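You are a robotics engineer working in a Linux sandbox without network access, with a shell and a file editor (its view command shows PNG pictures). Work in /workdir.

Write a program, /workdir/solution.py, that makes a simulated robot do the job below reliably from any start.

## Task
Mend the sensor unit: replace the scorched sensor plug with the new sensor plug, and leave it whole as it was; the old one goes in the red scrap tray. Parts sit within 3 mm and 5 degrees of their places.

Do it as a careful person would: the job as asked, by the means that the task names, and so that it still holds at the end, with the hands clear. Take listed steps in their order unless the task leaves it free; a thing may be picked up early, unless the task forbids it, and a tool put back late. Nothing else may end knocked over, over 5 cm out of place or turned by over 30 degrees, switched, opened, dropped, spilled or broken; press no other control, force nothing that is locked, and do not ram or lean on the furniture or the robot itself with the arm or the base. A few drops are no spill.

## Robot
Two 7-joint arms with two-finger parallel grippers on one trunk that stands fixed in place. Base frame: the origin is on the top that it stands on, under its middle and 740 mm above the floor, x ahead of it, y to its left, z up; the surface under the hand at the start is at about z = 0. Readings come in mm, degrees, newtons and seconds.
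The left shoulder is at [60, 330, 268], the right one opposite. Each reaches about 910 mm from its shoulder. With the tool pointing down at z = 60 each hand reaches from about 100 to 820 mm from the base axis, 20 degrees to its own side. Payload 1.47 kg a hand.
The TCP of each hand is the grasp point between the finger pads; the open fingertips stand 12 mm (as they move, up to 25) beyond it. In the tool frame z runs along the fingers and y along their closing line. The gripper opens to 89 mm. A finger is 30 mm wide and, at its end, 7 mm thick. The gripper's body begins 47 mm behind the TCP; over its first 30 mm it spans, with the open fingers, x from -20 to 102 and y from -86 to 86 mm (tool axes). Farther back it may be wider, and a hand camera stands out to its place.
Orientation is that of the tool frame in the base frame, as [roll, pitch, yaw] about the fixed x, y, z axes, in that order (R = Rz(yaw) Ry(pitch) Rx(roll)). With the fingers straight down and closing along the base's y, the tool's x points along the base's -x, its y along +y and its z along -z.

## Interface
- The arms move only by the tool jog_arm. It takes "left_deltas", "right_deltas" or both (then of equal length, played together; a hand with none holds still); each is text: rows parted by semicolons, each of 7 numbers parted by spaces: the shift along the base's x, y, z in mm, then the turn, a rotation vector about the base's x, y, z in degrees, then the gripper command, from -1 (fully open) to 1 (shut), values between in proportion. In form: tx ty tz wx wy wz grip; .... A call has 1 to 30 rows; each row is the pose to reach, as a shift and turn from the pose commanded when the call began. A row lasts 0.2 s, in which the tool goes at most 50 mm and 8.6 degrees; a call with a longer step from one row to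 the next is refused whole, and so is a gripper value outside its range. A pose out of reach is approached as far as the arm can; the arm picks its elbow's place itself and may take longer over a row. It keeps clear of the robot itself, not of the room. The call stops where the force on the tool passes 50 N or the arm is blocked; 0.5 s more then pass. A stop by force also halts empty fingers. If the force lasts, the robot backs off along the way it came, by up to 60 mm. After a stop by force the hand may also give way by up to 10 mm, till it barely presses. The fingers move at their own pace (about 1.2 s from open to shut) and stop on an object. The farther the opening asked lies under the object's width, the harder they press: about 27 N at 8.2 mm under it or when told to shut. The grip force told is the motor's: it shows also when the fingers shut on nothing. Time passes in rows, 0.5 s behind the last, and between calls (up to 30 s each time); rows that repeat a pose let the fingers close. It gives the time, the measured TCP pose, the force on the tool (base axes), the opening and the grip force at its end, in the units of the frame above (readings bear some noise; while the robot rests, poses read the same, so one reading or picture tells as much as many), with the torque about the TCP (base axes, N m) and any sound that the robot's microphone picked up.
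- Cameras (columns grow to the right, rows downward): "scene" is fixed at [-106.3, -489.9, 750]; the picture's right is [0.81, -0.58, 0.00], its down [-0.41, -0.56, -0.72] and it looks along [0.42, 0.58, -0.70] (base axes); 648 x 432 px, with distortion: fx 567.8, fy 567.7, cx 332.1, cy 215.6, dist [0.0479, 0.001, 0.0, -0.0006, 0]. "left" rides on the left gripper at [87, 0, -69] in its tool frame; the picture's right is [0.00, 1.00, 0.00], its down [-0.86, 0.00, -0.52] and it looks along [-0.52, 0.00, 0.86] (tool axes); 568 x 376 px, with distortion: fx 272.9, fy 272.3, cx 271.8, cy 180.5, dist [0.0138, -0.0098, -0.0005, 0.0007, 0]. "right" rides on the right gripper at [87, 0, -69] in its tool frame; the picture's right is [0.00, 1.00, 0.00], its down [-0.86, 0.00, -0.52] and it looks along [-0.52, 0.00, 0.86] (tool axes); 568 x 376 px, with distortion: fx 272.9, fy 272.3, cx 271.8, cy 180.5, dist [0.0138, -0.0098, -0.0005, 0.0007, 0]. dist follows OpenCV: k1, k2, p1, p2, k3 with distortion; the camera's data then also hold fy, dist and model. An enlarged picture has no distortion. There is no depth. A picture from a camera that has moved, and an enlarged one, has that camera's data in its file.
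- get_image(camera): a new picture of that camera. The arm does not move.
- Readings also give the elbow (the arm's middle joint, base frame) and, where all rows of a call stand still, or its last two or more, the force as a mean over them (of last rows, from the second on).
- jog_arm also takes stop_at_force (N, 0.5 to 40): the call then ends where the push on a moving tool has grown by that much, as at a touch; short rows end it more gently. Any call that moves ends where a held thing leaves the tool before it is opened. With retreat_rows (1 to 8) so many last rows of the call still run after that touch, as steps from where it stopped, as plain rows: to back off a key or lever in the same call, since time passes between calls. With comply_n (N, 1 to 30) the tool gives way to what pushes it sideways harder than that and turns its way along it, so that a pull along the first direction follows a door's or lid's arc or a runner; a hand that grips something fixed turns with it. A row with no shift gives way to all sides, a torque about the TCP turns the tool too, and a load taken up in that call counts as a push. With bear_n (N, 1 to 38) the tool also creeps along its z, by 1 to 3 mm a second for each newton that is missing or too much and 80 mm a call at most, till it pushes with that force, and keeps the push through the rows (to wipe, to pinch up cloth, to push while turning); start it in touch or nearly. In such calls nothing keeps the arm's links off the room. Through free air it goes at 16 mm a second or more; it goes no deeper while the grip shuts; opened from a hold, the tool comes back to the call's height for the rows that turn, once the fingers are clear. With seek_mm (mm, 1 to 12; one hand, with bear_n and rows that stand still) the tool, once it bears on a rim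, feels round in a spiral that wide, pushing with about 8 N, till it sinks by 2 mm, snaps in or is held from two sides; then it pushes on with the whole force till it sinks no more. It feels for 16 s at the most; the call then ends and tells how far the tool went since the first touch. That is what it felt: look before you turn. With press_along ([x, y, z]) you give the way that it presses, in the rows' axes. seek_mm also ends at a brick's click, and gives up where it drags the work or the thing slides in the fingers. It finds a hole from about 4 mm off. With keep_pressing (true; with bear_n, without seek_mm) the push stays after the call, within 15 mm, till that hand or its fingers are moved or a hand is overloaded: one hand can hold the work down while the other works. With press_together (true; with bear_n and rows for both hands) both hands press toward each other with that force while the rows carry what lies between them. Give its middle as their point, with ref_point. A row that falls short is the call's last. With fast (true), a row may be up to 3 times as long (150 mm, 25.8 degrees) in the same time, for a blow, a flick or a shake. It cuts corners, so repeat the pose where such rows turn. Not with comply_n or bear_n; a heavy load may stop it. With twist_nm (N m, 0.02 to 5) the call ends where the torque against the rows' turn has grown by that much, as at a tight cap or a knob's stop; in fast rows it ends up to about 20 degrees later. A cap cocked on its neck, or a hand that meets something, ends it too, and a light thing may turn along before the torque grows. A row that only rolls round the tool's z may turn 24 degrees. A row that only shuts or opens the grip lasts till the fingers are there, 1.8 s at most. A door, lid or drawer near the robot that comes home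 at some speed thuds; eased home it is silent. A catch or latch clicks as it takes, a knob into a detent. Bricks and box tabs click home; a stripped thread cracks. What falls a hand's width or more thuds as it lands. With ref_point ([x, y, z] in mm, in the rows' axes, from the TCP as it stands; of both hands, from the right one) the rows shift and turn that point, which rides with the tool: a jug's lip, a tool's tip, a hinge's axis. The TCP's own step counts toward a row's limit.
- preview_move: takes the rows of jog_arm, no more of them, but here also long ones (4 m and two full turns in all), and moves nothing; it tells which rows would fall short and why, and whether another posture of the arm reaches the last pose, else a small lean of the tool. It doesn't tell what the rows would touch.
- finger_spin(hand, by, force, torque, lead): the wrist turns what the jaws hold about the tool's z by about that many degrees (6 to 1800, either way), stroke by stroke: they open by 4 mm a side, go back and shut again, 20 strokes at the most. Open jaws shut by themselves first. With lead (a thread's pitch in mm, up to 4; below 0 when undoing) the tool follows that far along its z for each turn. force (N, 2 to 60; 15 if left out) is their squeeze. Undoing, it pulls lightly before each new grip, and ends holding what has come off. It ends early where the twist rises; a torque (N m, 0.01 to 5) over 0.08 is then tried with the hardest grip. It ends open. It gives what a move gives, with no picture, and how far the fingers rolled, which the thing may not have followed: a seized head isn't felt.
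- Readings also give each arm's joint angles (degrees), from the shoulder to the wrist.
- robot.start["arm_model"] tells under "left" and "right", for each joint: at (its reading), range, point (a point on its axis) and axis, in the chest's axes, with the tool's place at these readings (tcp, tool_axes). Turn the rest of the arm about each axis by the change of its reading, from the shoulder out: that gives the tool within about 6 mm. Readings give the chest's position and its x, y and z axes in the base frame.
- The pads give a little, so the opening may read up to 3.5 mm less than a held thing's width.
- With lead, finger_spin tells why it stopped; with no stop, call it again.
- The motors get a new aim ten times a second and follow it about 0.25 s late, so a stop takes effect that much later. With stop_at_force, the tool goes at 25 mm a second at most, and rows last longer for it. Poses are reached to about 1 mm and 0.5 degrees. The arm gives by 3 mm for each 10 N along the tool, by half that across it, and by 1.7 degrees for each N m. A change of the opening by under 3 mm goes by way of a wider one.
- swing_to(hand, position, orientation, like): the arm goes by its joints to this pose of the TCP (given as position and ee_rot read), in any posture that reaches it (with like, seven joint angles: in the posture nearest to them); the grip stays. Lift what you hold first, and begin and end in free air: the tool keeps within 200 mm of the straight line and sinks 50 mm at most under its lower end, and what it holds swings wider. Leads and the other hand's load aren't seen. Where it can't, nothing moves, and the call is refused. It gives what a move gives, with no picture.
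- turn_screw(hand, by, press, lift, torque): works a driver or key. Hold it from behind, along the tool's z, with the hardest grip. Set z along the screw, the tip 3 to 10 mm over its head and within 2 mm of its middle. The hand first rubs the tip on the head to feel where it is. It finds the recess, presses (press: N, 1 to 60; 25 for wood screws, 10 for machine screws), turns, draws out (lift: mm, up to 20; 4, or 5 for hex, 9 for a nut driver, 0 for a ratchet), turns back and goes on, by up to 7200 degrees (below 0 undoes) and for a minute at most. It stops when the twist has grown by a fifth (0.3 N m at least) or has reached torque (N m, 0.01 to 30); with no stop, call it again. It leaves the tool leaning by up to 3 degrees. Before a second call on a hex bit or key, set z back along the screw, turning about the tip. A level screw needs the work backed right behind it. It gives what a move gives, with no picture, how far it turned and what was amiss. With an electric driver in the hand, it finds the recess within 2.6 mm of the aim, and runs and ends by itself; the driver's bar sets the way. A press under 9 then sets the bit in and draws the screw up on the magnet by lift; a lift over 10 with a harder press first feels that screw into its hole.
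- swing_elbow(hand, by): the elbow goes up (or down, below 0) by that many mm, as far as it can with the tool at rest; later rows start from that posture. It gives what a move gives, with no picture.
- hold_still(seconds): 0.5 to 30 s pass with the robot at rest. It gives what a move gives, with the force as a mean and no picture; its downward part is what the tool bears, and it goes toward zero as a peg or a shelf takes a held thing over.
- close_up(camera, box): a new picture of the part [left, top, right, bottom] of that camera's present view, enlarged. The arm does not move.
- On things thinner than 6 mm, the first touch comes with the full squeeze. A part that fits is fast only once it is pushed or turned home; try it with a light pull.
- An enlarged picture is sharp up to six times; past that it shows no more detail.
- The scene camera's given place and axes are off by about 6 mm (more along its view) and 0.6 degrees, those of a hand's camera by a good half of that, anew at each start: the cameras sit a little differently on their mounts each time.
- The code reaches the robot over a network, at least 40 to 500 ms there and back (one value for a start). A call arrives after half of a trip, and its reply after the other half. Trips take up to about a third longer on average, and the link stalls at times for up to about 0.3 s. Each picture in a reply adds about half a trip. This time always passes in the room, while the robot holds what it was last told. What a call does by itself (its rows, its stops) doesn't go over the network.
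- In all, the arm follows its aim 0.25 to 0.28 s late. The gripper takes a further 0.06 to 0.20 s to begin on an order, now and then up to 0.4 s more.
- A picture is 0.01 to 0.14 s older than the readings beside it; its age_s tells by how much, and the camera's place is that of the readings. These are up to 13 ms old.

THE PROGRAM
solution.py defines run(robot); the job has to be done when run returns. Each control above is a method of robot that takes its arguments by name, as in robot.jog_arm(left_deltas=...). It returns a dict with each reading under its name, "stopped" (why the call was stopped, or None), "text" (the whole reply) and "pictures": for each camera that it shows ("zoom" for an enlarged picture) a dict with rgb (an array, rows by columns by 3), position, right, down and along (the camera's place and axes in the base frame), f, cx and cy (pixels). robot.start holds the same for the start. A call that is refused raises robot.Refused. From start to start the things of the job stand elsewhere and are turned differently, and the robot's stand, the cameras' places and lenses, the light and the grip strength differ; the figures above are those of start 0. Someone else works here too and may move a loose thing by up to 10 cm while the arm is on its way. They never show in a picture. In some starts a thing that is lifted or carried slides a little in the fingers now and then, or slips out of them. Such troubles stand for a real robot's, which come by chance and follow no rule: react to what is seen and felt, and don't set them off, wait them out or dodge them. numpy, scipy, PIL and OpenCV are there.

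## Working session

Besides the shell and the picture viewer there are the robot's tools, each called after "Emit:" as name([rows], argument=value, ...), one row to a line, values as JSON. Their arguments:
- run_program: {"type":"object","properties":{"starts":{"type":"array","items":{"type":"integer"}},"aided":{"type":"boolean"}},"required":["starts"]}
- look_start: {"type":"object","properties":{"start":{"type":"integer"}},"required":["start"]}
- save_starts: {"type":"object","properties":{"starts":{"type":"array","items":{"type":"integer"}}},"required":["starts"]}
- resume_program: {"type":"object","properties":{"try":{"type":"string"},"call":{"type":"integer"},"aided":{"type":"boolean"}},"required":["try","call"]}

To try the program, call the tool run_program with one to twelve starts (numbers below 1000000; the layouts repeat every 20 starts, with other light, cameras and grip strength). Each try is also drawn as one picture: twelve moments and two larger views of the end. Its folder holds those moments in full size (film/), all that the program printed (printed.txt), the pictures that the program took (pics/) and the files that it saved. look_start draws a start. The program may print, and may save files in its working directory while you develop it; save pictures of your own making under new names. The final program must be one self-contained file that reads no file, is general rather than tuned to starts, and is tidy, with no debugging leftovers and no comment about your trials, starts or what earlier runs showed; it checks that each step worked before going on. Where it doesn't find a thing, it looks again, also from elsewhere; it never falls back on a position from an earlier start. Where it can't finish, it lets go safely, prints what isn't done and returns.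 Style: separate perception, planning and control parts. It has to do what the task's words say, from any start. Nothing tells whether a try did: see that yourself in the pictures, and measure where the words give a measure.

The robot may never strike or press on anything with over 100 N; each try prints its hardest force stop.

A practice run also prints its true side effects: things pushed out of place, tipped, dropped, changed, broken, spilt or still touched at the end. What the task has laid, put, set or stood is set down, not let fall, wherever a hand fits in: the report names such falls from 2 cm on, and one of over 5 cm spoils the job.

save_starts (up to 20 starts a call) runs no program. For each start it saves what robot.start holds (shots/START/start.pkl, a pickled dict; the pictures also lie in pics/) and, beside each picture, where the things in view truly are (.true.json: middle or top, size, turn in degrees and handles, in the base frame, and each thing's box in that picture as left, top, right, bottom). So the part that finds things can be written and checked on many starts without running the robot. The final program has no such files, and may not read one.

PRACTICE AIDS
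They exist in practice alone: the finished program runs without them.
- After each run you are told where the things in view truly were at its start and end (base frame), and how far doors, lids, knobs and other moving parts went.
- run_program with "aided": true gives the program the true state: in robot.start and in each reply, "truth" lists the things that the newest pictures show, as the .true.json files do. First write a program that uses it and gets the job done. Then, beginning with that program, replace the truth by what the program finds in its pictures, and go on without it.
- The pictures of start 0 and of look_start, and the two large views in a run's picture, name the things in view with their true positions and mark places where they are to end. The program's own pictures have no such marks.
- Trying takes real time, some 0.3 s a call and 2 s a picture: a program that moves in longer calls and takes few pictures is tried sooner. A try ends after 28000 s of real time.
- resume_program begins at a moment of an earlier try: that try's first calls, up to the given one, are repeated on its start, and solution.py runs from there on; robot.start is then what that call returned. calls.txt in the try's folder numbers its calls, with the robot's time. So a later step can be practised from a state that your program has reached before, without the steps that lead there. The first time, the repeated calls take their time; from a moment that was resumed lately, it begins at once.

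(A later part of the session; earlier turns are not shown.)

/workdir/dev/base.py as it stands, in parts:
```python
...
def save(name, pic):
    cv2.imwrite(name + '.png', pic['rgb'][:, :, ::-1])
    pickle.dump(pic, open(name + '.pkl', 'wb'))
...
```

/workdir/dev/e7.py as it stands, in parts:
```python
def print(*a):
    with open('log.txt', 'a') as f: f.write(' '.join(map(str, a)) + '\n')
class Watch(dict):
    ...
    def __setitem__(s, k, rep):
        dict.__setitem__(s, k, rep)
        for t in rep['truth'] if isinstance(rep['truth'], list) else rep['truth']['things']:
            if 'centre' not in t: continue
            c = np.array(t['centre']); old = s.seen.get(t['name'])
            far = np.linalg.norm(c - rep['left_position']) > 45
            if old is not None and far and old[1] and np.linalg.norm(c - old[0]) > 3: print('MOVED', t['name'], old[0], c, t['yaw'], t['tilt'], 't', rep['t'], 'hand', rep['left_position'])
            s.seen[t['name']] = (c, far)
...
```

```bash
cd /workdir && grep -H -E "MOVED|OFF|no truth" runs/010_*/log.txt | cut -c1-220; for s in 10 12 15; do echo == $s; cut -c1-150 runs/010_start$s/log.txt; done
```

```text
runs/010_start10/log.txt:MOVED sensor board [ 317. -373.   17.] [ 233. -373.   17.] -88.0 0 t 0.0 hand [363.5, 145.5, 369.0]
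runs/010_start10/log.txt:MOVED sensor board [ 233. -373.   17.] [ 317. -447.   17.] -87.0 0 t 0.0 hand [363.5, 145.5, 369.0]
runs/010_start10/log.txt:MOVED sensor board [ 317. -447.   17.] [ 317. -373.   17.] -91.0 0 t 1.4 hand [363.5, 145.5, 368.9]
runs/010_start10/log.txt:MOVED sensor board [ 317. -373.   17.] [ 233. -373.   17.] -88.0 0 t 1.4 hand [363.5, 145.5, 368.9]
runs/010_start10/log.txt:MOVED sensor board [ 233. -373.   17.] [ 233. -447.   17.] -93.0 0 t 5.0 hand [363.5, 145.4, 369.0]
runs/010_start10/log.txt:MOVED sensor board [ 233. -447.   17.] [ 317. -447.   17.] -87.0 0 t 5.0 hand [363.5, 145.4, 369.0]
runs/010_start10/log.txt:MOVED sensor board [ 317. -447.   17.] [ 233. -373.   17.] -88.0 0 t 5.0 hand [363.5, 145.4, 369.0]
runs/010_start10/log.txt:MOVED sensor board [ 233. -373.   17.] [ 317. -373.   17.] -91.0 0 t 5.0 hand [363.5, 145.4, 369.0]
runs/010_start10/log.txt:MOVED sensor board [ 317. -373.   17.] [ 233. -447.   17.] -93.0 0 t 6.3 hand [363.5, 145.6, 370.1]
runs/010_start10/log.txt:MOVED sensor board [ 233. -447.   17.] [ 317. -447.   17.] -87.0 0 t 6.3 hand [363.5, 145.6, 370.1]
runs/010_start10/log.txt:MOVED sensor board [ 317. -447.   17.] [ 233. -373.   17.] -88.0 0 t 6.3 hand [363.5, 145.6, 370.1]
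runs/010_start10/log.txt:MOVED sensor board [ 233. -373.   17.] [ 317. -373.   17.] -91.0 0 t 6.3 hand [363.5, 145.6, 370.1]
runs/010_start10/log.txt:MOVED sensor board [ 317. -373.   17.] [ 233. -447.   17.] -93.0 0 t 8.6 hand [319.1, 172.4, 400.2]
runs/010_start10/log.txt:MOVED sensor board [ 233. -447.   17.] [ 317. -447.   17.] -87.0 0 t 8.6 hand [319.1, 172.4, 400.2]
runs/010_start10/log.txt:MOVED sensor board [ 317. -447.   17.] [ 233. -373.   17.] -88.0 0 t 8.6 hand [319.1, 172.4, 400.2]
runs/010_start10/log.txt:MOVED sensor board [ 233. -373.   17.] [ 317. -373.   17.] -91.0 0 t 8.6 hand [319.1, 172.4, 400.2]
runs/010_start10/log.txt:MOVED sensor board [ 317. -373.   17.] [ 233. -447.   17.] -93.0 0 t 12.4 hand [319.3, -119.4, 399.7]
runs/010_start10/log.txt:MOVED sensor board [ 233. -447.   17.] [ 317. -447.   17.] -87.0 0 t 12.4 hand [319.3, -119.4, 399.7]
runs/010_start10/log.txt:MOVED sensor board [ 317. -447.   17.] [ 233. -373.   17.] -88.0 0 t 12.4 hand [319.3, -119.4, 399.7]
runs/010_start10/log.txt:MOVED sensor board [ 233. -373.   17.] [ 317. -373.   17.] -91.0 0 t 12.4 hand [319.3, -119.4, 399.7]
runs/010_start10/log.txt:MOVED sensor board [ 317. -373.   17.] [ 233. -373.   17.] -88.0 0 t 15.7 hand [256.6, 8.5, 125.4]
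runs/010_start10/log.txt:MOVED sensor board [ 233. -373.   17.] [ 233. -447.   17.] -93.0 0 t 15.7 hand [256.6, 8.5, 125.4]
runs/010_start10/log.txt:MOVED sensor board [ 233. -447.   17.] [ 317. -373.   17.] -91.0 0 t 15.7 hand [256.6, 8.5, 125.4]
runs/010_start10/log.txt:MOVED sensor board [ 317. -373.   17.] [ 317. -447.   17.] -87.0 0 t 15.7 hand [256.6, 8.5, 125.4]
runs/010_start10/log.txt:OFF [ 1.6 -1.5 -4.6] 
runs/010_start10/log.txt:MOVED sensor board [ 317. -447.   17.] [ 233. -373.   17.] -88.0 0 t 17.2 hand [254.8, 10.5, 88.0]
runs/010_start10/log.txt:MOVED sensor board [ 233. -373.   17.] [ 317. -373.   17.] -91.0 0 t 17.2 hand [254.8, 10.5, 88.0]
runs/010_start10/log.txt:MOVED sensor board [ 317. -373.   17.] [ 233. -447.   17.] -93.0 0 t 17.2 hand [254.8, 10.5, 88.0]
runs/010_start10/log.txt:MOVED sensor board [ 233. -447.   17.] [ 317. -447.   17.] -87.0 0 t 17.2 hand [254.8, 10.5, 88.0]
runs/010_start10/log.txt:MOVED sensor board [ 317. -447.   17.] [ 233. -373.   17.] -88.0 0 t 19.5 hand [254.8, 10.1, 88.4]
runs/010_start10/log.txt:MOVED sensor board [ 233. -373.   17.] [ 317. -373.   17.] -91.0 0 t 19.5 hand [254.8, 10.1, 88.4]
runs/010_start10/log.txt:MOVED sensor board [ 317. -373.   17.] [ 233. -447.   17.] -93.0 0 t 19.5 hand [254.8, 10.1, 88.4]
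runs/010_start10/log.txt:MOVED sensor board [ 233. -447.   17.] [ 317. -447.   17.] -87.0 0 t 19.5 hand [254.8, 10.1, 88.4]
runs/010_start10/log.txt:MOVED sensor board [ 317. -447.   17.] [ 233. -373.   17.] -88.0 0 t 21.6 hand [253.7, 10.7, 101.1]
runs/010_start10/log.txt:MOVED sensor board [ 233. -373.   17.] [ 317. -373.   17.] -91.0 0 t 21.6 hand [253.7, 10.7, 101.1]
runs/010_start10/log.txt:MOVED sensor board [ 317. -373.   17.] [ 233. -447.   17.] -93.0 0 t 21.6 hand [253.7, 10.7, 101.1]
runs/010_start10/log.txt:MOVED sensor board [ 233. -447.   17.] [ 317. -447.   17.] -87.0 0 t 21.6 hand [253.7, 10.7, 101.1]
runs/010_start10/log.txt:MOVED sensor board [ 317. -447.   17.] [ 233. -447.   17.] -93.0 0 t 23.3 hand [253.9, 9.9, 149.3]
runs/010_start10/log.txt:MOVED sensor board [ 233. -447.   17.] [ 233. -373.   17.] -88.0 0 t 23.3 hand [253.9, 9.9, 149.3]
runs/010_start10/log.txt:MOVED sensor board [ 233. -373.   17.] [ 317. -447.   17.] -87.0 0 t 23.3 hand [253.9, 9.9, 149.3]
runs/010_start10/log.txt:MOVED sensor board [ 317. -447.   17.] [ 317. -373.   17.] -91.0 0 t 23.3 hand [253.9, 9.9, 149.3]
runs/010_start10/log.txt:MOVED sensor board [ 317. -373.   17.] [ 233. -447.   17.] -93.0 0 t 26.2 hand [296.5, 338.1, 146.4]
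runs/010_start10/log.txt:MOVED sensor board [ 233. -447.   17.] [ 317. -447.   17.] -87.0 0 t 26.2 hand [296.5, 338.1, 146.4]
runs/010_start10/log.txt:MOVED sensor board [ 317. -447.   17.] [ 233. -373.   17.] -88.0 0 t 26.2 hand [296.5, 338.1, 146.4]
runs/010_start10/log.txt:MOVED sensor board [ 233. -373.   17.] [ 317. -373.   17.] -91.0 0 t 26.2 hand [296.5, 338.1, 146.4]
runs/010_start10/log.txt:MOVED sensor board [ 317. -373.   17.] [ 233. -447.   17.] -93.0 0 t 27.9 hand [294.4, 340.3, 64.9]
runs/010_start10/log.txt:MOVED sensor board [ 233. -447.   17.] [ 317. -447.   17.] -87.0 0 t 27.9 hand [294.4, 340.3, 64.9]
runs/010_start10/log.txt:MOVED sensor board [ 317. -447.   17.] [ 233. -373.   17.] -88.0 0 t 27.9 hand [294.4, 340.3, 64.9]
runs/010_start10/log.txt:MOVED sensor board [ 233. -373.   17.] [ 317. -373.   17.] -91.0 0 t 27.9 hand [294.4, 340.3, 64.9]
runs/010_start10/log.txt:MOVED sensor board [ 317. -373.   17.] [ 233. -447.   17.] -93.0 0 t 30.0 hand [293.3, 340.8, 56.3]
runs/010_start10/log.txt:MOVED sensor board [ 233. -447.   17.] [ 317. -447.   17.] -87.0 0 t 30.0 hand [293.3, 340.8, 56.3]
runs/010_start10/log.txt:MOVED sensor board [ 317. -447.   17.] [ 233. -373.   17.] -88.0 0 t 30.0 hand [293.3, 340.8, 56.3]
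runs/010_start10/log.txt:MOVED sensor board [ 233. -373.   17.] [ 317. -373.   17.] -91.0 0 t 30.0 hand [293.3, 340.8, 56.3]
runs/010_start10/log.txt:MOVED sensor board [ 317. -373.   17.] [ 233. -447.   17.] -93.0 0 t 31.9 hand [293.4, 340.8, 56.3]
runs/010_start10/log.txt:MOVED sensor board [ 233. -447.   17.] [ 317. -447.   17.] -87.0 0 t 31.9 hand [293.4, 340.8, 56.3]
runs/010_start10/log.txt:MOVED sensor board [ 317. -447.   17.] [ 233. -373.   17.] -88.0 0 t 31.9 hand [293.4, 340.8, 56.3]
runs/010_start10/log.txt:MOVED sensor board [ 233. -373.   17.] [ 317. -373.   17.] -91.0 0 t 31.9 hand [293.4, 340.8, 56.3]
runs/010_start10/log.txt:MOVED sensor board [ 317. -373.   17.] [ 233. -447.   17.] -93.0 0 t 33.4 hand [293.0, 340.4, 117.7]
runs/010_start10/log.txt:MOVED sensor board [ 233. -447.   17.] [ 317. -447.   17.] -87.0 0 t 33.4 hand [293.0, 340.4, 117.7]
runs/010_start10/log.txt:MOVED sensor board [ 317. -447.   17.] [ 233. -373.   17.] -88.0 0 t 33.4 hand [293.0, 340.4, 117.7]
runs/010_start10/log.txt:MOVED sensor board [ 233. -373.   17.] [ 317. -373.   17.] -91.0 0 t 33.4 hand [293.0, 340.4, 117.7]
runs/010_start10/log.txt:MOVED sensor board [ 317. -373.   17.] [ 233. -447.   17.] -93.0 0 t 36.2 hand [257.0, 11.5, 133.8]
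runs/010_start10/log.txt:MOVED sensor board [ 233. -447.   17.] [ 233. -373.   17.] -88.0 0 t 36.2 hand [257.0, 11.5, 133.8]
runs/010_start10/log.txt:MOVED sensor board [ 233. -373.   17.] [ 317. -447.   17.] -87.0 0 t 36.2 hand [257.0, 11.5, 133.8]
runs/010_start10/log.txt:MOVED sensor board [ 317. -447.   17.] [ 317. -373.   17.] -91.0 0 t 36.2 hand [257.0, 11.5, 133.8]
runs/010_start10/log.txt:MOVED sensor board [ 317. -373.   17.] [ 233. -373.   17.] -88.0 0 t 37.7 hand [257.2, 9.6, 74.2]
runs/010_start10/log.txt:MOVED sensor board [ 233. -373.   17.] [ 317. -373.   17.] -91.0 0 t 37.7 hand [257.2, 9.6, 74.2]
runs/010_start10/log.txt:MOVED sensor board [ 317. -373.   17.] [ 233. -447.   17.] -93.0 0 t 37.7 hand [257.2, 9.6, 74.2]
runs/010_start10/log.txt:MOVED sensor board [ 233. -447.   17.] [ 317. -447.   17.] -87.0 0 t 37.7 hand [257.2, 9.6, 74.2]
runs/010_start10/log.txt:MOVED sensor board [ 317. -447.   17.] [ 233. -373.   17.] -88.0 0 t 39.5 hand [257.1, 10.1, 74.2]
runs/010_start10/log.txt:MOVED sensor board [ 233. -373.   17.] [ 317. -373.   17.] -91.0 0 t 39.5 hand [257.1, 10.1, 74.2]
runs/010_start10/log.txt:MOVED sensor board [ 317. -373.   17.] [ 233. -447.   17.] -93.0 0 t 39.5 hand [257.1, 10.1, 74.2]
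runs/010_start10/log.txt:MOVED sensor board [ 233. -447.   17.] [ 317. -447.   17.] -87.0 0 t 39.5 hand [257.1, 10.1, 74.2]
runs/010_start10/log.txt:grip no truth
runs/010_start10/log.txt:MOVED sensor board [ 317. -447.   17.] [ 233. -373.   17.] -88.0 0 t 41.4 hand [255.3, 10.0, 81.2]
runs/010_start10/log.txt:MOVED sensor board [ 233. -373.   17.] [ 317. -373.   17.] -91.0 0 t 41.4 hand [255.3, 10.0, 81.2]
runs/010_start10/log.txt:MOVED sensor board [ 317. -373.   17.] [ 233. -447.   17.] -93.0 0 t 41.4 hand [255.3, 10.0, 81.2]
runs/010_start10/log.txt:MOVED sensor board [ 233. -447.   17.] [ 317. -447.   17.] -87.0 0 t 41.4 hand [255.3, 10.0, 81.2]
runs/010_start10/log.txt:lift no truth
runs/010_start10/log.txt:MOVED sensor board [ 317. -447.   17.] [ 233. -373.   17.] -88.0 0 t 42.7 hand [255.3, 9.6, 99.0]
runs/010_start10/log.txt:MOVED sensor board [ 233. -373.   17.] [ 317. -373.   17.] -91.0 0 t 42.7 hand [255.3, 9.6, 99.0]
runs/010_start10/log.txt:MOVED sensor board [ 317. -373.   17.] [ 233. -447.   17.] -93.0 0 t 42.7 hand [255.3, 9.6, 99.0]
runs/010_start10/log.txt:MOVED sensor board [ 233. -447.   17.] [ 317. -447.   17.] -87.0 0 t 42.7 hand [255.3, 9.6, 99.0]
runs/010_start10/log.txt:up no truth
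runs/010_start10/log.txt:MOVED sensor board [ 317. -447.   17.] [ 233. -373.   17.] -88.0 0 t 45.0 hand [263.9, -186.8, 99.0]
runs/010_start10/log.txt:MOVED sensor board [ 233. -373.   17.] [ 317. -373.   17.] -91.0 0 t 45.0 hand [263.9, -186.8, 99.0]
runs/010_start10/log.txt:MOVED sensor board [ 317. -373.   17.] [ 233. -447.   17.] -93.0 0 t 45.0 hand [263.9, -186.8, 99.0]
runs/010_start10/log.txt:MOVED sensor board [ 233. -447.   17.] [ 317. -447.   17.] -87.0 0 t 45.0 hand [263.9, -186.8, 99.0]
runs/010_start10/log.txt:carried no truth
runs/010_start10/log.txt:MOVED sensor board [ 317. -447.   17.] [ 233. -373.   17.] -88.0 0 t 46.3 hand [264.5, -188.3, 100.4]
runs/010_start10/log.txt:MOVED sensor board [ 233. -373.   17.] [ 317. -373.   17.] -91.0 0 t 46.3 hand [264.5, -188.3, 100.4]
runs/010_start10/log.txt:MOVED sensor board [ 317. -373.   17.] [ 233. -447.   17.] -93.0 0 t 46.3 hand [264.5, -188.3, 100.4]
runs/010_start10/log.txt:MOVED sensor board [ 233. -447.   17.] [ 317. -447.   17.] -87.0 0 t 46.3 hand [264.5, -188.3, 100.4]
runs/010_start10/log.txt:MOVED sensor board [ 317. -447.   17.] [ 233. -373.   17.] -88.0 0 t 47.7 hand [266.4, -189.3, 43.2]
runs/010_start10/log.txt:MOVED sensor board [ 233. -373.   17.] [ 317. -373.   17.] -91.0 0 t 47.7 hand [266.4, -189.3, 43.2]
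runs/010_start10/log.txt:MOVED sensor board [ 317. -373.   17.] [ 233. -447.   17.] -93.0 0 t 47.7 hand [266.4, -189.3, 43.2]
runs/010_start10/log.txt:MOVED sensor board [ 233. -447.   17.] [ 317. -447.   17.] -87.0 0 t 47.7 hand [266.4, -189.3, 43.2]
runs/010_start10/log.txt:low no truth
runs/010_start10/log.txt:MOVED sensor board [ 317. -447.   17.] [ 233. -373.   17.] -88.0 0 t 49.6 hand [265.2, -189.9, 38.5]
runs/010_start10/log.txt:MOVED sensor board [ 233. -373.   17.] [ 317. -373.   17.] -91.0 0 t 49.6 hand [265.2, -189.9, 38.5]
runs/010_start10/log.txt:MOVED sensor board [ 317. -373.   17.] [ 233. -447.   17.] -93.0 0 t 49.6 hand [265.2, -189.9, 38.5]
runs/010_start10/log.txt:MOVED sensor board [ 233. -447.   17.] [ 317. -447.   17.] -87.0 0 t 49.6 hand [265.2, -189.9, 38.5]
runs/010_start10/log.txt:down no truth
runs/010_start10/log.txt:MOVED sensor board [ 317. -447.   17.] [ 233. -373.   17.] -88.0 0 t 51.2 hand [265.2, -189.8, 38.5]
runs/010_start10/log.txt:MOVED sensor board [ 233. -373.   17.] [ 317. -373.   17.] -91.0 0 t 51.2 hand [265.2, -189.8, 38.5]
runs/010_start10/log.txt:MOVED sensor board [ 317. -373.   17.] [ 233. -447.   17.] -93.0 0 t 51.2 hand [265.2, -189.8, 38.5]
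runs/010_start10/log.txt:MOVED sensor board [ 233. -447.   17.] [ 317. -447.   17.] -87.0 0 t 51.2 hand [265.2, -189.8, 38.5]
runs/010_start10/log.txt:MOVED sensor board [ 317. -447.   17.] [ 233. -373.   17.] -88.0 0 t 52.7 hand [265.7, -191.9, 128.3]
runs/010_start10/log.txt:MOVED sensor board [ 233. -373.   17.] [ 317. -373.   17.] -91.0 0 t 52.7 hand [265.7, -191.9, 128.3]
runs/010_start10/log.txt:MOVED sensor board [ 317. -373.   17.] [ 233. -447.   17.] -93.0 0 t 52.7 hand [265.7, -191.9, 128.3]
runs/010_start10/log.txt:MOVED sensor board [ 233. -447.   17.] [ 317. -447.   17.] -87.0 0 t 52.7 hand [265.7, -191.9, 128.3]
runs/010_start10/log.txt:MOVED sensor board [ 317. -447.   17.] [ 233. -447.   17.] -93.0 0 t 56.9 hand [261.9, 212.1, 126.3]
runs/010_start10/log.txt:MOVED sensor board [ 233. -447.   17.] [ 317. -447.   17.] -87.0 0 t 56.9 hand [261.9, 212.1, 126.3]
runs/010_start10/log.txt:MOVED sensor board [ 317. -447.   17.] [ 233. -373.   17.] -88.0 0 t 56.9 hand [261.9, 212.1, 126.3]
runs/010_start10/log.txt:MOVED sensor board [ 233. -373.   17.] [ 317. -373.   17.] -91.0 0 t 56.9 hand [261.9, 212.1, 126.3]
runs/010_start10/log.txt:MOVED sensor board [ 317. -373.   17.] [ 233. -447.   17.] -93.0 0 t 60.5 hand [262.8, 210.3, 124.9]
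runs/010_start10/log.txt:MOVED sensor board [ 233. -447.   17.] [ 317. -447.   17.] -87.0 0 t 60.5 hand [262.8, 210.3, 124.9]
runs/010_start10/log.txt:MOVED sensor board [ 317. -447.   17.] [ 233. -373.   17.] -88.0 0 t 60.5 hand [262.8, 210.3, 124.9]
runs/010_start10/log.txt:MOVED sensor board [ 233. -373.   17.] [ 317. -373.   17.] -91.0 0 t 60.5 hand [262.8, 210.3, 124.9]
runs/010_start10/log.txt:MOVED sensor board [ 317. -373.   17.] [ 233. -447.   17.] -93.0 0 t 62.0 hand [261.5, 209.3, 68.9]
runs/010_start10/log.txt:MOVED sensor board [ 233. -447.   17.] [ 317. -447.   17.] -87.0 0 t 62.0 hand [261.5, 209.3, 68.9]
runs/010_start10/log.txt:MOVED sensor board [ 317. -447.   17.] [ 233. -373.   17.] -88.0 0 t 62.0 hand [261.5, 209.3, 68.9]
runs/010_start10/log.txt:MOVED sensor board [ 233. -373.   17.] [ 317. -373.   17.] -91.0 0 t 62.0 hand [261.5, 209.3, 68.9]
runs/010_start10/log.txt:MOVED sensor board [ 317. -373.   17.] [ 233. -447.   17.] -93.0 0 t 64.4 hand [261.6, 209.2, 32.8]
runs/010_start10/log.txt:MOVED sensor board [ 233. -447.   17.] [ 317. -447.   17.] -87.0 0 t 64.4 hand [261.6, 209.2, 32.8]
< truncated lines 126-2751 >
...l [-1.  0. 26.] yaw 0 tilt 0 w 59.9 F [ 0.7  0.3 -0.2] 
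MOVED sensor board [ 367. -447.   17.] [ 283. -447.   17.] -93.0 0 t 25.9 hand [344.7, 339.9, 147.6]
MOVED sensor board [ 283. -447.   17.] [ 367. -447.   17.] -87.0 0 t 25.9 hand [344.7, 339.9, 147.6]
MOVED sensor board [ 367. -447.   17.] [ 283. -373.   17.] -88.0 0 t 25.9 hand [344.7, 339.9, 147.6]
MOVED sensor board [ 283. -373.   17.] [ 367. -373.   17.] -91.0 0 t 25.9 hand [344.7, 339.9, 147.6]
carried    t 25.9 unit cov rel [-1.  0. 26.] yaw 0 tilt 0 w 59.9 F [0.4 0.8 0.1] 
MOVED sensor board [ 367. -373.   17.] [ 283. -447.   17.] -93.0 0 t 27.5 hand [344.4, 341.6, 64.7]
MOVED sensor board [ 283. -447.   17.] [ 367. -447.   17.] -87.0 0 t 27.5 hand [344.4, 341.6, 64.7]
MOVED sensor board [ 367. -447.   17.] [ 283. -373.   17.] -88.0 0 t 27.5 hand [344.4, 341.6, 64.7]
MOVED sensor board [ 283. -373.   17.] [ 367. -373.   17.] -91.0 0 t 27.5 hand [344.4, 341.6, 64.7]
low        t 27.5 unit cov rel [-2.  0. 26.] yaw 0 tilt 0 w 59.9 F [ 0.3  0.1 -0.7] 
MOVED sensor board [ 367. -373.   17.] [ 283. -447.   17.] -93.0 0 t 29.9 hand [345.0, 341.1, 51.9]
MOVED sensor board [ 283. -447.   17.] [ 367. -447.   17.] -87.0 0 t 29.9 hand [345.0, 341.1, 51.9]
MOVED sensor board [ 367. -447.   17.] [ 283. -373.   17.] -88.0 0 t 29.9 hand [345.0, 341.1, 51.9]
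MOVED sensor board [ 283. -373.   17.] [ 367. -373.   17.] -91.0 0 t 29.9 hand [345.0, 341.1, 51.9]
down       t 29.9 unit cov rel [-1. -0. 26.] yaw 0 tilt 0 w 59.9 F [-0.2  0.7  0.1] ["stopped in row 8 (left hand): the force on the tool changed by a
MOVED sensor board [ 367. -373.   17.] [ 283. -447.   17.] -93.0 0 t 31.5 hand [345.0, 341.0, 51.8]
MOVED sensor board [ 283. -447.   17.] [ 367. -447.   17.] -87.0 0 t 31.5 hand [345.0, 341.0, 51.8]
MOVED sensor board [ 367. -447.   17.] [ 283. -373.   17.] -88.0 0 t 31.5 hand [345.0, 341.0, 51.8]
MOVED sensor board [ 283. -373.   17.] [ 367. -373.   17.] -91.0 0 t 31.5 hand [345.0, 341.0, 51.8]
MOVED sensor board [ 367. -373.   17.] [ 283. -447.   17.] -93.0 0 t 33.0 hand [344.8, 342.6, 113.0]
MOVED sensor board [ 283. -447.   17.] [ 367. -447.   17.] -87.0 0 t 33.0 hand [344.8, 342.6, 113.0]
MOVED sensor board [ 367. -447.   17.] [ 283. -373.   17.] -88.0 0 t 33.0 hand [344.8, 342.6, 113.0]
MOVED sensor board [ 283. -373.   17.] [ 367. -373.   17.] -91.0 0 t 33.0 hand [344.8, 342.6, 113.0]
     unit cover ([346.0, 341.0, 26.0], -90.0, 0, [0.0, 52.0])
MOVED sensor board [ 367. -373.   17.] [ 283. -447.   17.] -93.0 0 t 36.0 hand [304.2, 9.1, 131.6]
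MOVED sensor board [ 283. -447.   17.] [ 283. -373.   17.] -88.0 0 t 36.0 hand [304.2, 9.1, 131.6]
MOVED sensor board [ 283. -373.   17.] [ 367. -373.   17.] -91.0 0 t 36.0 hand [304.2, 9.1, 131.6]
MOVED sensor board [ 367. -373.   17.] [ 367. -447.   17.] -87.0 0 t 36.0 hand [304.2, 9.1, 131.6]
MOVED sensor board [ 367. -447.   17.] [ 283. -373.   17.] -88.0 0 t 37.4 hand [304.1, 8.5, 69.2]
MOVED sensor board [ 283. -373.   17.] [ 367. -373.   17.] -91.0 0 t 37.4 hand [304.1, 8.5, 69.2]
MOVED sensor board [ 367. -373.   17.] [ 283. -447.   17.] -93.0 0 t 37.4 hand [304.1, 8.5, 69.2]
MOVED sensor board [ 283. -447.   17.] [ 367. -447.   17.] -87.0 0 t 37.4 hand [304.1, 8.5, 69.2]
MOVED sensor board [ 367. -447.   17.] [ 283. -373.   17.] -88.0 0 t 39.2 hand [304.2, 9.9, 69.3]
MOVED sensor board [ 283. -373.   17.] [ 367. -373.   17.] -91.0 0 t 39.2 hand [304.2, 9.9, 69.3]
MOVED sensor board [ 367. -373.   17.] [ 283. -447.   17.] -93.0 0 t 39.2 hand [304.2, 9.9, 69.3]
MOVED sensor board [ 283. -447.   17.] [ 367. -447.   17.] -87.0 0 t 39.2 hand [304.2, 9.9, 69.3]
grip no truth
MOVED sensor board [ 367. -447.   17.] [ 283. -373.   17.] -88.0 0 t 41.0 hand [307.1, 8.2, 82.1]
MOVED sensor board [ 283. -373.   17.] [ 367. -373.   17.] -91.0 0 t 41.0 hand [307.1, 8.2, 82.1]
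MOVED sensor board [ 367. -373.   17.] [ 283. -447.   17.] -93.0 0 t 41.0 hand [307.1, 8.2, 82.1]
MOVED sensor board [ 283. -447.   17.] [ 367. -447.   17.] -87.0 0 t 41.0 hand [307.1, 8.2, 82.1]
lift no truth
MOVED sensor board [ 367. -447.   17.] [ 283. -373.   17.] -88.0 0 t 42.3 hand [305.7, 8.3, 102.2]
MOVED sensor board [ 283. -373.   17.] [ 283. -447.   17.] -93.0 0 t 42.3 hand [305.7, 8.3, 102.2]
MOVED sensor board [ 283. -447.   17.] [ 367. -373.   17.] -91.0 0 t 42.3 hand [305.7, 8.3, 102.2]
MOVED sensor board [ 367. -373.   17.] [ 367. -447.   17.] -87.0 0 t 42.3 hand [305.7, 8.3, 102.2]
up no truth
tray [ 315. -190.   15.]
MOVED sensor board [ 367. -447.   17.] [ 283. -373.   17.] -88.0 0 t 44.4 hand [314.5, -191.5, 103.5]
MOVED sensor board [ 283. -373.   17.] [ 367. -373.   17.] -91.0 0 t 44.4 hand [314.5, -191.5, 103.5]
MOVED sensor board [ 367. -373.   17.] [ 283. -447.   17.] -93.0 0 t 44.4 hand [314.5, -191.5, 103.5]
MOVED sensor board [ 283. -447.   17.] [ 367. -447.   17.] -87.0 0 t 44.4 hand [314.5, -191.5, 103.5]
carried no truth
tray [315.0, -190.0, 15.0]
MOVED sensor board [ 367. -447.   17.] [ 283. -373.   17.] -88.0 0 t 45.6 hand [314.7, -190.8, 103.5]
MOVED sensor board [ 283. -373.   17.] [ 367. -373.   17.] -91.0 0 t 45.6 hand [314.7, -190.8, 103.5]
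MOVED sensor board [ 367. -373.   17.] [ 283. -447.   17.] -93.0 0 t 45.6 hand [314.7, -190.8, 103.5]
MOVED sensor board [ 283. -447.   17.] [ 367. -447.   17.] -87.0 0 t 45.6 hand [314.7, -190.8, 103.5]
MOVED sensor board [ 367. -447.   17.] [ 283. -373.   17.] -88.0 0 t 47.0 hand [315.9, -191.6, 46.4]
MOVED sensor board [ 283. -373.   17.] [ 367. -373.   17.] -91.0 0 t 47.0 hand [315.9, -191.6, 46.4]
MOVED sensor board [ 367. -373.   17.] [ 283. -447.   17.] -93.0 0 t 47.0 hand [315.9, -191.6, 46.4]
MOVED sensor board [ 283. -447.   17.] [ 367. -447.   17.] -87.0 0 t 47.0 hand [315.9, -191.6, 46.4]
low no truth
MOVED sensor board [ 367. -447.   17.] [ 283. -373.   17.] -88.0 0 t 49.4 hand [316.3, -190.5, 33.4]
MOVED sensor board [ 283. -373.   17.] [ 367. -373.   17.] -91.0 0 t 49.4 hand [316.3, -190.5, 33.4]
MOVED sensor board [ 367. -373.   17.] [ 283. -447.   17.] -93.0 0 t 49.4 hand [316.3, -190.5, 33.4]
MOVED sensor board [ 283. -447.   17.] [ 367. -447.   17.] -87.0 0 t 49.4 hand [316.3, -190.5, 33.4]
down no truth
MOVED sensor board [ 367. -447.   17.] [ 283. -373.   17.] -88.0 0 t 51.0 hand [315.7, -189.9, 33.2]
MOVED sensor board [ 283. -373.   17.] [ 367. -373.   17.] -91.0 0 t 51.0 hand [315.7, -189.9, 33.2]
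MOVED sensor board [ 367. -373.   17.] [ 283. -447.   17.] -93.0 0 t 51.0 hand [315.7, -189.9, 33.2]
MOVED sensor board [ 283. -447.   17.] [ 367. -447.   17.] -87.0 0 t 51.0 hand [315.7, -189.9, 33.2]
MOVED sensor board [ 367. -447.   17.] [ 283. -373.   17.] -88.0 0 t 52.6 hand [313.2, -189.3, 126.0]
MOVED sensor board [ 283. -373.   17.] [ 367. -373.   17.] -91.0 0 t 52.6 hand [313.2, -189.3, 126.0]
MOVED sensor board [ 367. -373.   17.] [ 283. -447.   17.] -93.0 0 t 52.6 hand [313.2, -189.3, 126.0]
MOVED sensor board [ 283. -447.   17.] [ 367. -447.   17.] -87.0 0 t 52.6 hand [313.2, -189.3, 126.0]
     scorched sensor plug None
plug [276. 188.  19.] -142.0 0
MOVED sensor board [ 367. -447.   17.] [ 283. -373.   17.] -88.0 0 t 56.6 hand [275.5, 188.9, 124.5]
MOVED sensor board [ 283. -373.   17.] [ 367. -373.   17.] -91.0 0 t 56.6 hand [275.5, 188.9, 124.5]
MOVED sensor board [ 367. -373.   17.] [ 367. -447.   17.] -87.0 0 t 62.4 hand [276.4, 187.7, 124.4]
MOVED sensor board [ 367. -447.   17.] [ 367. -373.   17.] -91.0 0 t 62.4 hand [276.4, 187.7, 124.4]
MOVED sensor board [ 367. -373.   17.] [ 367. -447.   17.] -87.0 0 t 67.5 hand [276.0, 187.2, 124.9]
MOVED sensor board [ 367. -447.   17.] [ 367. -373.   17.] -91.0 0 t 67.5 hand [276.0, 187.2, 124.9]
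MOVED sensor board [ 367. -373.   17.] [ 367. -447.   17.] -87.0 0 t 68.9 hand [276.3, 185.2, 70.2]
MOVED sensor board [ 367. -447.   17.] [ 367. -373.   17.] -91.0 0 t 68.9 hand [276.3, 185.2, 70.2]
MOVED sensor board [ 367. -373.   17.] [ 367. -447.   17.] -87.0 0 t 71.5 hand [277.6, 186.9, 32.5]
MOVED sensor board [ 367. -447.   17.] [ 367. -373.   17.] -91.0 0 t 71.5 hand [277.6, 186.9, 32.5]
MOVED sensor board [ 367. -373.   17.] [ 367. -447.   17.] -87.0 0 t 73.4 hand [277.7, 187.0, 32.8]
MOVED sensor board [ 367. -447.   17.] [ 367. -373.   17.] -91.0 0 t 73.4 hand [277.7, 187.0, 32.8]
grip       t 73.4 new sens rel [ 2. -1. 14.] yaw 0 tilt 2 w 24.2 F [0.2 0.7 1. ] 
MOVED sensor board [ 367. -373.   17.] [ 367. -447.   17.] -87.0 0 t 74.8 hand [277.5, 187.4, 46.6]
MOVED sensor board [ 367. -447.   17.] [ 367. -373.   17.] -91.0 0 t 74.8 hand [277.5, 187.4, 46.6]
lift       t 74.8 new sens rel [ 2. -0. 14.] yaw 0 tilt 2 w 24.2 F [-0.4 -0.2 -0.1] 
MOVED sensor board [ 367. -373.   17.] [ 367. -447.   17.] -87.0 0 t 76.2 hand [276.6, 187.4, 92.6]
MOVED sensor board [ 367. -447.   17.] [ 367. -373.   17.] -91.0 0 t 76.2 hand [276.6, 187.4, 92.6]
up         t 76.2 new sens rel [ 2. -0. 14.] yaw 0 tilt 2 w 24.2 F [ 0.2 -0.8  0.3] 
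MOVED sensor board [ 367. -373.   17.] [ 367. -447.   17.] -87.0 0 t 81.1 hand [276.7, 188.5, 91.2]
MOVED sensor board [ 367. -447.   17.] [ 367. -373.   17.] -91.0 0 t 81.1 hand [276.7, 188.5, 91.2]
MOVED sensor board [ 367. -373.   17.] [ 367. -447.   17.] -87.0 0 t 86.1 hand [279.0, 189.2, 91.0]
MOVED sensor board [ 367. -447.   17.] [ 367. -373.   17.] -91.0 0 t 86.1 hand [279.0, 189.2, 91.0]
turned     t 86.1 new sens rel [ 2. -0. 13.] yaw -0 tilt 1 w 24.2 F [ 0.   0.  -0.3] 
MOVED sensor board [ 367. -373.   17.] [ 367. -447.   17.] -87.0 0 t 88.3 hand [306.7, 10.6, 91.2]
carried    t 88.3 new sens rel [ 2. -1. 13.] yaw -0 tilt 1 w 24.2 F [-0.7  0.5  0.2] 
MOVED sensor board [ 367. -447.   17.] [ 367. -373.   17.] -91.0 0 t 90.5 hand [307.3, 11.4, 78.3]
MOVED sensor board [ 367. -373.   17.] [ 367. -447.   17.] -87.0 0 t 90.5 hand [307.3, 11.4, 78.3]
hover      t 90.5 new sens rel [ 1. -0. 13.] yaw -0 tilt 1 w 24.2 F [-0.1  0.  -0.6] 
     new sensor plug ([306.0, 11.0, 65.0], -90.0, 1, [46.0, 84.0])
MOVED sensor board [ 367. -447.   17.] [ 367. -373.   17.] -91.0 0 t 93.3 hand [305.8, 10.2, 72.2]
MOVED sensor board [ 367. -373.   17.] [ 367. -447.   17.] -87.0 0 t 93.3 hand [305.8, 10.2, 72.2]
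push       t 93.3 new sens rel [ 2. -0. 13.] yaw -0 tilt 1 w 24.2 F [ 0.4 -0.2  0.2] ['heard: snap', "stopped in row 10 (left hand): the force on the 
     new sensor plug ([304.0, 10.0, 59.0], -90.0, 1, [40.0, 78.0])
MOVED sensor board [ 367. -447.   17.] [ 367. -373.   17.] -91.0 0 t 100.6 hand [305.3, 9.7, 71.5]
MOVED sensor board [ 367. -373.   17.] [ 367. -447.   17.] -87.0 0 t 100.6 hand [305.3, 9.7, 71.5]
seek       t 100.6 new sens rel [ 2.  0. 12.] yaw 0 tilt 0 w 24.2 F [-0.2 -0.5  0.4] ['the left tool went since the first touch: [-0.6, -0.3, -0.7]', 
     new sensor plug ([304.0, 10.0, 59.0], -90.0, 0, [40.0, 78.0])
MOVED sensor board [ 367. -447.   17.] [ 367. -373.   17.] -91.0 0 t 102.2 hand [305.3, 9.7, 71.4]
MOVED sensor board [ 367. -373.   17.] [ 367. -447.   17.] -87.0 0 t 102.2 hand [305.3, 9.7, 71.4]
MOVED sensor board [ 367. -447.   17.] [ 367. -373.   17.] -91.0 0 t 103.6 hand [306.2, 11.8, 131.5]
MOVED sensor board [ 367. -373.   17.] [ 367. -447.   17.] -87.0 0 t 103.6 hand [306.2, 11.8, 131.5]
     new sensor plug ([304.0, 10.0, 59.0], -90.0, 0, [40.0, 78.0])
MOVED sensor board [ 367. -447.   17.] [ 367. -373.   17.] -91.0 0 t 104.9 hand [306.5, 11.2, 131.3]
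MOVED sensor board [ 367. -373.   17.] [ 367. -447.   17.] -87.0 0 t 104.9 hand [306.5, 11.2, 131.3]
MOVED sensor board [ 367. -447.   17.] [ 367. -373.   17.] -91.0 0 t 107.0 hand [306.3, 10.8, 131.2]
MOVED sensor board [ 367. -373.   17.] [ 367. -447.   17.] -87.0 0 t 107.0 hand [306.3, 10.8, 131.2]
cover [346. 341.  26.] -90.0 0
MOVED sensor board [ 367. -447.   17.] [ 367. -373.   17.] -91.0 0 t 110.0 hand [343.6, 343.6, 132.1]
MOVED sensor board [ 367. -373.   17.] [ 367. -447.   17.] -87.0 0 t 111.2 hand [343.7, 343.3, 132.1]
MOVED sensor board [ 367. -447.   17.] [ 367. -373.   17.] -91.0 0 t 111.2 hand [343.7, 343.3, 132.1]
MOVED sensor board [ 367. -373.   17.] [ 367. -447.   17.] -87.0 0 t 112.8 hand [344.7, 339.3, 91.8]
MOVED sensor board [ 367. -447.   17.] [ 367. -373.   17.] -91.0 0 t 112.8 hand [344.7, 339.3, 91.8]
MOVED sensor board [ 367. -373.   17.] [ 367. -447.   17.] -87.0 0 t 114.1 hand [345.5, 341.8, 52.6]
MOVED sensor board [ 367. -447.   17.] [ 367. -373.   17.] -91.0 0 t 114.1 hand [345.5, 341.8, 52.6]
MOVED sensor board [ 367. -373.   17.] [ 367. -447.   17.] -87.0 0 t 116.5 hand [345.4, 341.7, 52.7]
MOVED sensor board [ 367. -447.   17.] [ 367. -373.   17.] -91.0 0 t 116.5 hand [345.4, 341.7, 52.7]
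grip       t 116.5 unit cov rel [-1.  0. 27.] yaw 0 tilt 0 w 60.1 F [-0.3  0.2  0.4] 
MOVED sensor board [ 367. -373.   17.] [ 367. -447.   17.] -87.0 0 t 118.0 hand [346.9, 339.5, 68.1]
MOVED sensor board [ 367. -447.   17.] [ 367. -373.   17.] -91.0 0 t 118.0 hand [346.9, 339.5, 68.1]
lift       t 118.0 unit cov rel [-1.  1. 27.] yaw 0 tilt 0 w 60.1 F [ 0.4 -0.5 -1. ] 
MOVED sensor board [ 367. -373.   17.] [ 367. -447.   17.] -87.0 0 t 119.4 hand [344.7, 339.5, 144.2]
MOVED sensor board [ 367. -447.   17.] [ 367. -373.   17.] -91.0 0 t 119.4 hand [344.7, 339.5, 144.2]
up         t 119.4 unit cov rel [-1. -0. 27.] yaw 0 tilt 0 w 60.1 F [0.6 0.4 0.2] 
MOVED sensor board [ 367. -373.   17.] [ 367. -447.   17.] -87.0 0 t 122.3 hand [303.5, 7.0, 140.9]
carried    t 122.3 unit cov rel [-0.  0. 27.] yaw 0 tilt 0 w 60.1 F [ 0.2  0.5 -1.4] 
MOVED sensor board [ 367. -447.   17.] [ 367. -373.   17.] -91.0 0 t 124.1 hand [303.9, 10.1, 96.1]
MOVED sensor board [ 367. -373.   17.] [ 367. -447.   17.] -87.0 0 t 124.1 hand [303.9, 10.1, 96.1]
hover      t 124.1 unit cov rel [-1. -0. 27.] yaw 0 tilt 0 w 60.1 F [-0.3 -0.5  0.1] 
     unit cover ([305.0, 10.0, 69.0], -90.0, 0, [43.0, 95.0])
MOVED sensor board [ 367. -447.   17.] [ 367. -373.   17.] -91.0 0 t 127.3 hand [304.9, 9.2, 89.8]
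MOVED sensor board [ 367. -373.   17.] [ 367. -447.   17.] -87.0 0 t 127.3 hand [304.9, 9.2, 89.8]
push       t 127.3 unit cov rel [-1. -0. 27.] yaw 0 tilt 0 w 60.1 F [-0.6  0.5  0.6] ["stopped in row 12 (left hand): the force on the tool changed by
     unit cover ([306.0, 9.0, 63.0], -90.0, 0, [37.0, 89.0])
MOVED sensor board [ 367. -447.   17.] [ 367. -373.   17.] -91.0 0 t 130.6 hand [303.9, 10.2, 84.9]
MOVED sensor board [ 367. -373.   17.] [ 367. -447.   17.] -87.0 0 t 130.6 hand [303.9, 10.2, 84.9]
seek       t 130.6 unit cov rel [-1. -0. 27.] yaw 0 tilt 0 w 60.1 F [-0.8 -0.4 -0.2] ['the left tool went since the first touch: [-0.9, 1.2, -4.6]', '
     unit cover ([305.0, 10.0, 58.0], -90.0, 0, [32.0, 84.0])
MOVED sensor board [ 367. -447.   17.] [ 367. -373.   17.] -91.0 0 t 132.5 hand [303.9, 10.2, 84.9]
MOVED sensor board [ 367. -373.   17.] [ 367. -447.   17.] -87.0 0 t 132.5 hand [303.9, 10.2, 84.9]
MOVED sensor board [ 367. -447.   17.] [ 367. -373.   17.] -91.0 0 t 133.9 hand [302.5, 10.6, 173.2]
     unit cover ([305.0, 10.0, 58.0], -90.0, 0, [32.0, 84.0])
```

View /workdir/runs/010_start15/film.png

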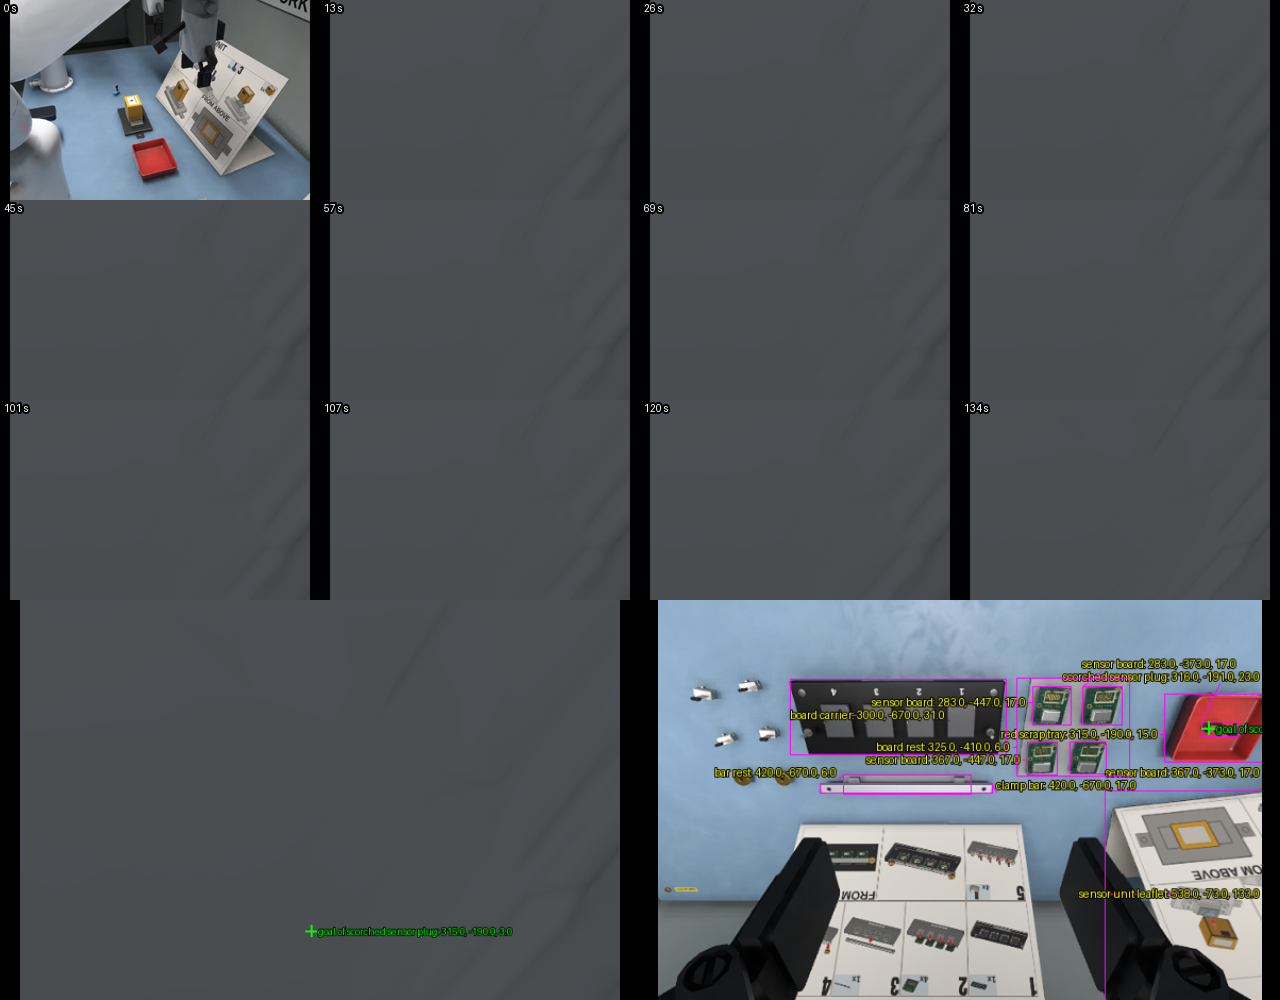

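```bash
cd /workdir && sed -i '/MOVED sensor board/d' runs/010_*/log.txt; grep -H -E "MOVED|OFF" runs/010_*/log.txt | cut -c9-170 | head -30; echo; sed -n '/^plug/,$p' runs/010_start10/log.txt | cut -c1-130 | head -14; echo; sed -n '8,22p' runs/010_start12/log.txt | cut -c1-140; sed -i "s/if 'centre' not in t: continue/if 'centre' not in t or 'board' in t['name']: continue/" dev/e7.py
```

```text
_start10/log.txt:OFF [ 1.6 -1.5 -4.6] 
_start10/log.txt:OFF [ 0.5  3.2 -5.6] 
_start12/log.txt:OFF [-4.3 -0.2 -5.1] 
_start22/log.txt:OFF [-3.   3.8 -5.4] 
_start27/log.txt:MOVED unit cover [244. 340.  26.] [278. 405.  26.] -92.0 0 t 91.3 hand [243.3, 339.2, 90.8]

plug [263. 210.  19.] 144.0 0
grip       t 66.2 new sens rel [-2.  1. 14.] yaw -180 tilt 0 w 24.1 F [-0.1  0.2 -0.3] 
lift       t 67.7 new sens rel [-1.  0. 13.] yaw -180 tilt 1 w 24.1 F [ 0.  -0.7 -0.6] 
up         t 69.2 new sens rel [-2. -0. 13.] yaw -180 tilt 0 w 24.1 F [0.8 0.9 0.5] 
turned     t 73.8 new sens rel [-1. -1. 73.] yaw 156 tilt 0 w 0.0 F [ 0.  -0.4 -0.3] ['stopped in row 17 (left hand): the held thi
carried    t 75.8 new sens rel [   6. -201.   74.] yaw 156 tilt 0 w 0.0 F [-0.2 -0.4 -0.6] 
hover      t 79.2 new sens rel [  15. -400.  119.] yaw 156 tilt 0 w 0.0 F [0.2 0.7 0.3] 
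     new sensor plug ([262.0, 210.0, 19.0], -114.0, 0, [0.0, 38.0])
push       t 82.1 new sens rel [  14. -401.  111.] yaw 156 tilt 0 w 0.0 F [-0.4  0.3 -0.3] 
     new sensor plug ([262.0, 210.0, 19.0], -114.0, 0, [0.0, 38.0])
seek       t 103.4 new sens rel [  12. -402.   43.] yaw 157 tilt 0 w 0.0 F [ 0.4 -2.   7.6] ['the left tool went since the first t
     new sensor plug ([262.0, 210.0, 19.0], -114.0, 0, [0.0, 38.0])
OFF [ 0.5  3.2 -5.6] 
     new sensor plug ([262.0, 210.0, 19.0], -114.0, 0, [0.0, 38.0])

low        t 22.6 unit cov rel [ 0.  0. 28.] yaw 0 tilt 0 w 59.9 F [ 0.  -0.4  0.5] 
down       t 24.5 unit cov rel [-0.  0. 28.] yaw 0 tilt 0 w 59.9 F [-0.2  0.1 -0.6] ["stopped in row 7 (left hand): the force on the tool ch
     unit cover ([305.0, 160.0, 26.0], -90.0, 0, [0.0, 52.0])
grip no truth
lift no truth
up no truth
tray [ 315. -190.   15.]
carried no truth
tray [315.0, -190.0, 15.0]
low no truth
down no truth
     scorched sensor plug None
plug [178.   5.  19.] 79.0 0
grip       t 57.2 new sens rel [-1.  0. 14.] yaw 0 tilt 0 w 23.7 F [ 0.  -0.9  0.5] 
lift       t 58.4 new sens rel [-1.  0. 13.] yaw 0 tilt 0 w 23.7 F [0.3 0.3 0.2] 
```

```bash
cd /workdir && grep -h "^turned" runs/010_start10/log.txt | cut -c80-400; grep -n -i "held\|thud\|heard" runs/010_start12/calls.txt | cut -c1-300 | head; sed -n '20,28p' runs/010_start12/calls.txt | cut -c1-160; grep -h -E "^(carried|turned|hover|up)" runs/010_*/log.txt | awk '{print $1,$4,$5,$7,$8,$9,$10,$11,$12,$13,$14}' | grep -v "truth" | awk '{k=$2" "$3; print}' | grep -E "3[0-9]\.\]|1[6-9]\.\]|tilt [3-9]" | head -20
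```

```text
-0.3] ['stopped in row 17 (left hand): the held thing left the tool; the commanded pose is now the measured one']
20 31.8 s jog_arm
21 33.4 s jog_arm
22 34.4 s jog_arm
23 36.8 s jog_arm
24 37.8 s jog_arm
25 39.0 s jog_arm
26 41.7 s jog_arm
27 43.4 s jog_arm
28 44.7 s jog_arm
up unit cov [-0. 0. 30.] yaw 0 tilt 0 w
carried unit cov [-1. -0. 30.] yaw 0 tilt 0 w
hover new sens [ 15. -400. 119.] yaw 156 tilt 0
up unit cov [-0. -0. 31.] yaw 0 tilt 1 w
carried unit cov [-1. 0. 30.] yaw 0 tilt 1 w
hover unit cov [-0. 0. 30.] yaw 0 tilt 1 w
up unit cov [ 0. 0. 32.] yaw 0 tilt 0
carried unit cov [-0. 0. 32.] yaw 0 tilt 0 w
carried unit cov [-1. -0. 32.] yaw 0 tilt 0 w
hover unit cov [-1. 0. 32.] yaw -0 tilt 0 w
```

```bash
cd /workdir && python - <<'E'
from PIL import Image
import glob
fs=sorted(glob.glob('runs/010_start12/film/*'))
print(fs)
ims=[Image.open('runs/010_start12/tray.png'),Image.open('runs/010_start12/surveyA.png'),Image.open('runs/010_start18/surveyB.png'),Image.open('runs/010_start18/newfar.png'),Image.open('runs/010_start4/newfar.png'),Image.open('runs/010_start4/newfar_z.png')]
W=Image.new('RGB',(568*3,377*2))
for j,i in enumerate(ims): W.paste(i,((j%3)*568,(j//3)*377))
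W.save('tmp/a.png')
E
```

```text
['runs/010_start12/film/00_0s.png', 'runs/010_start12/film/01_11s.png', 'runs/010_start12/film/02_16s.png', 'runs/010_start12/film/03_29s.png', 'runs/010_start12/film/04_42s.png', 'runs/010_start12/film/05_47s.png', 'runs/010_start12/film/06_58s.png', 'runs/010_start12/film/07_65s.png', 'runs/010_start12/film/08_79s.png', 'runs/010_start12/film/09_91s.png', 'runs/010_start12/film/10_97s.png', 'runs/010_start12/film/11_121s.png']
```

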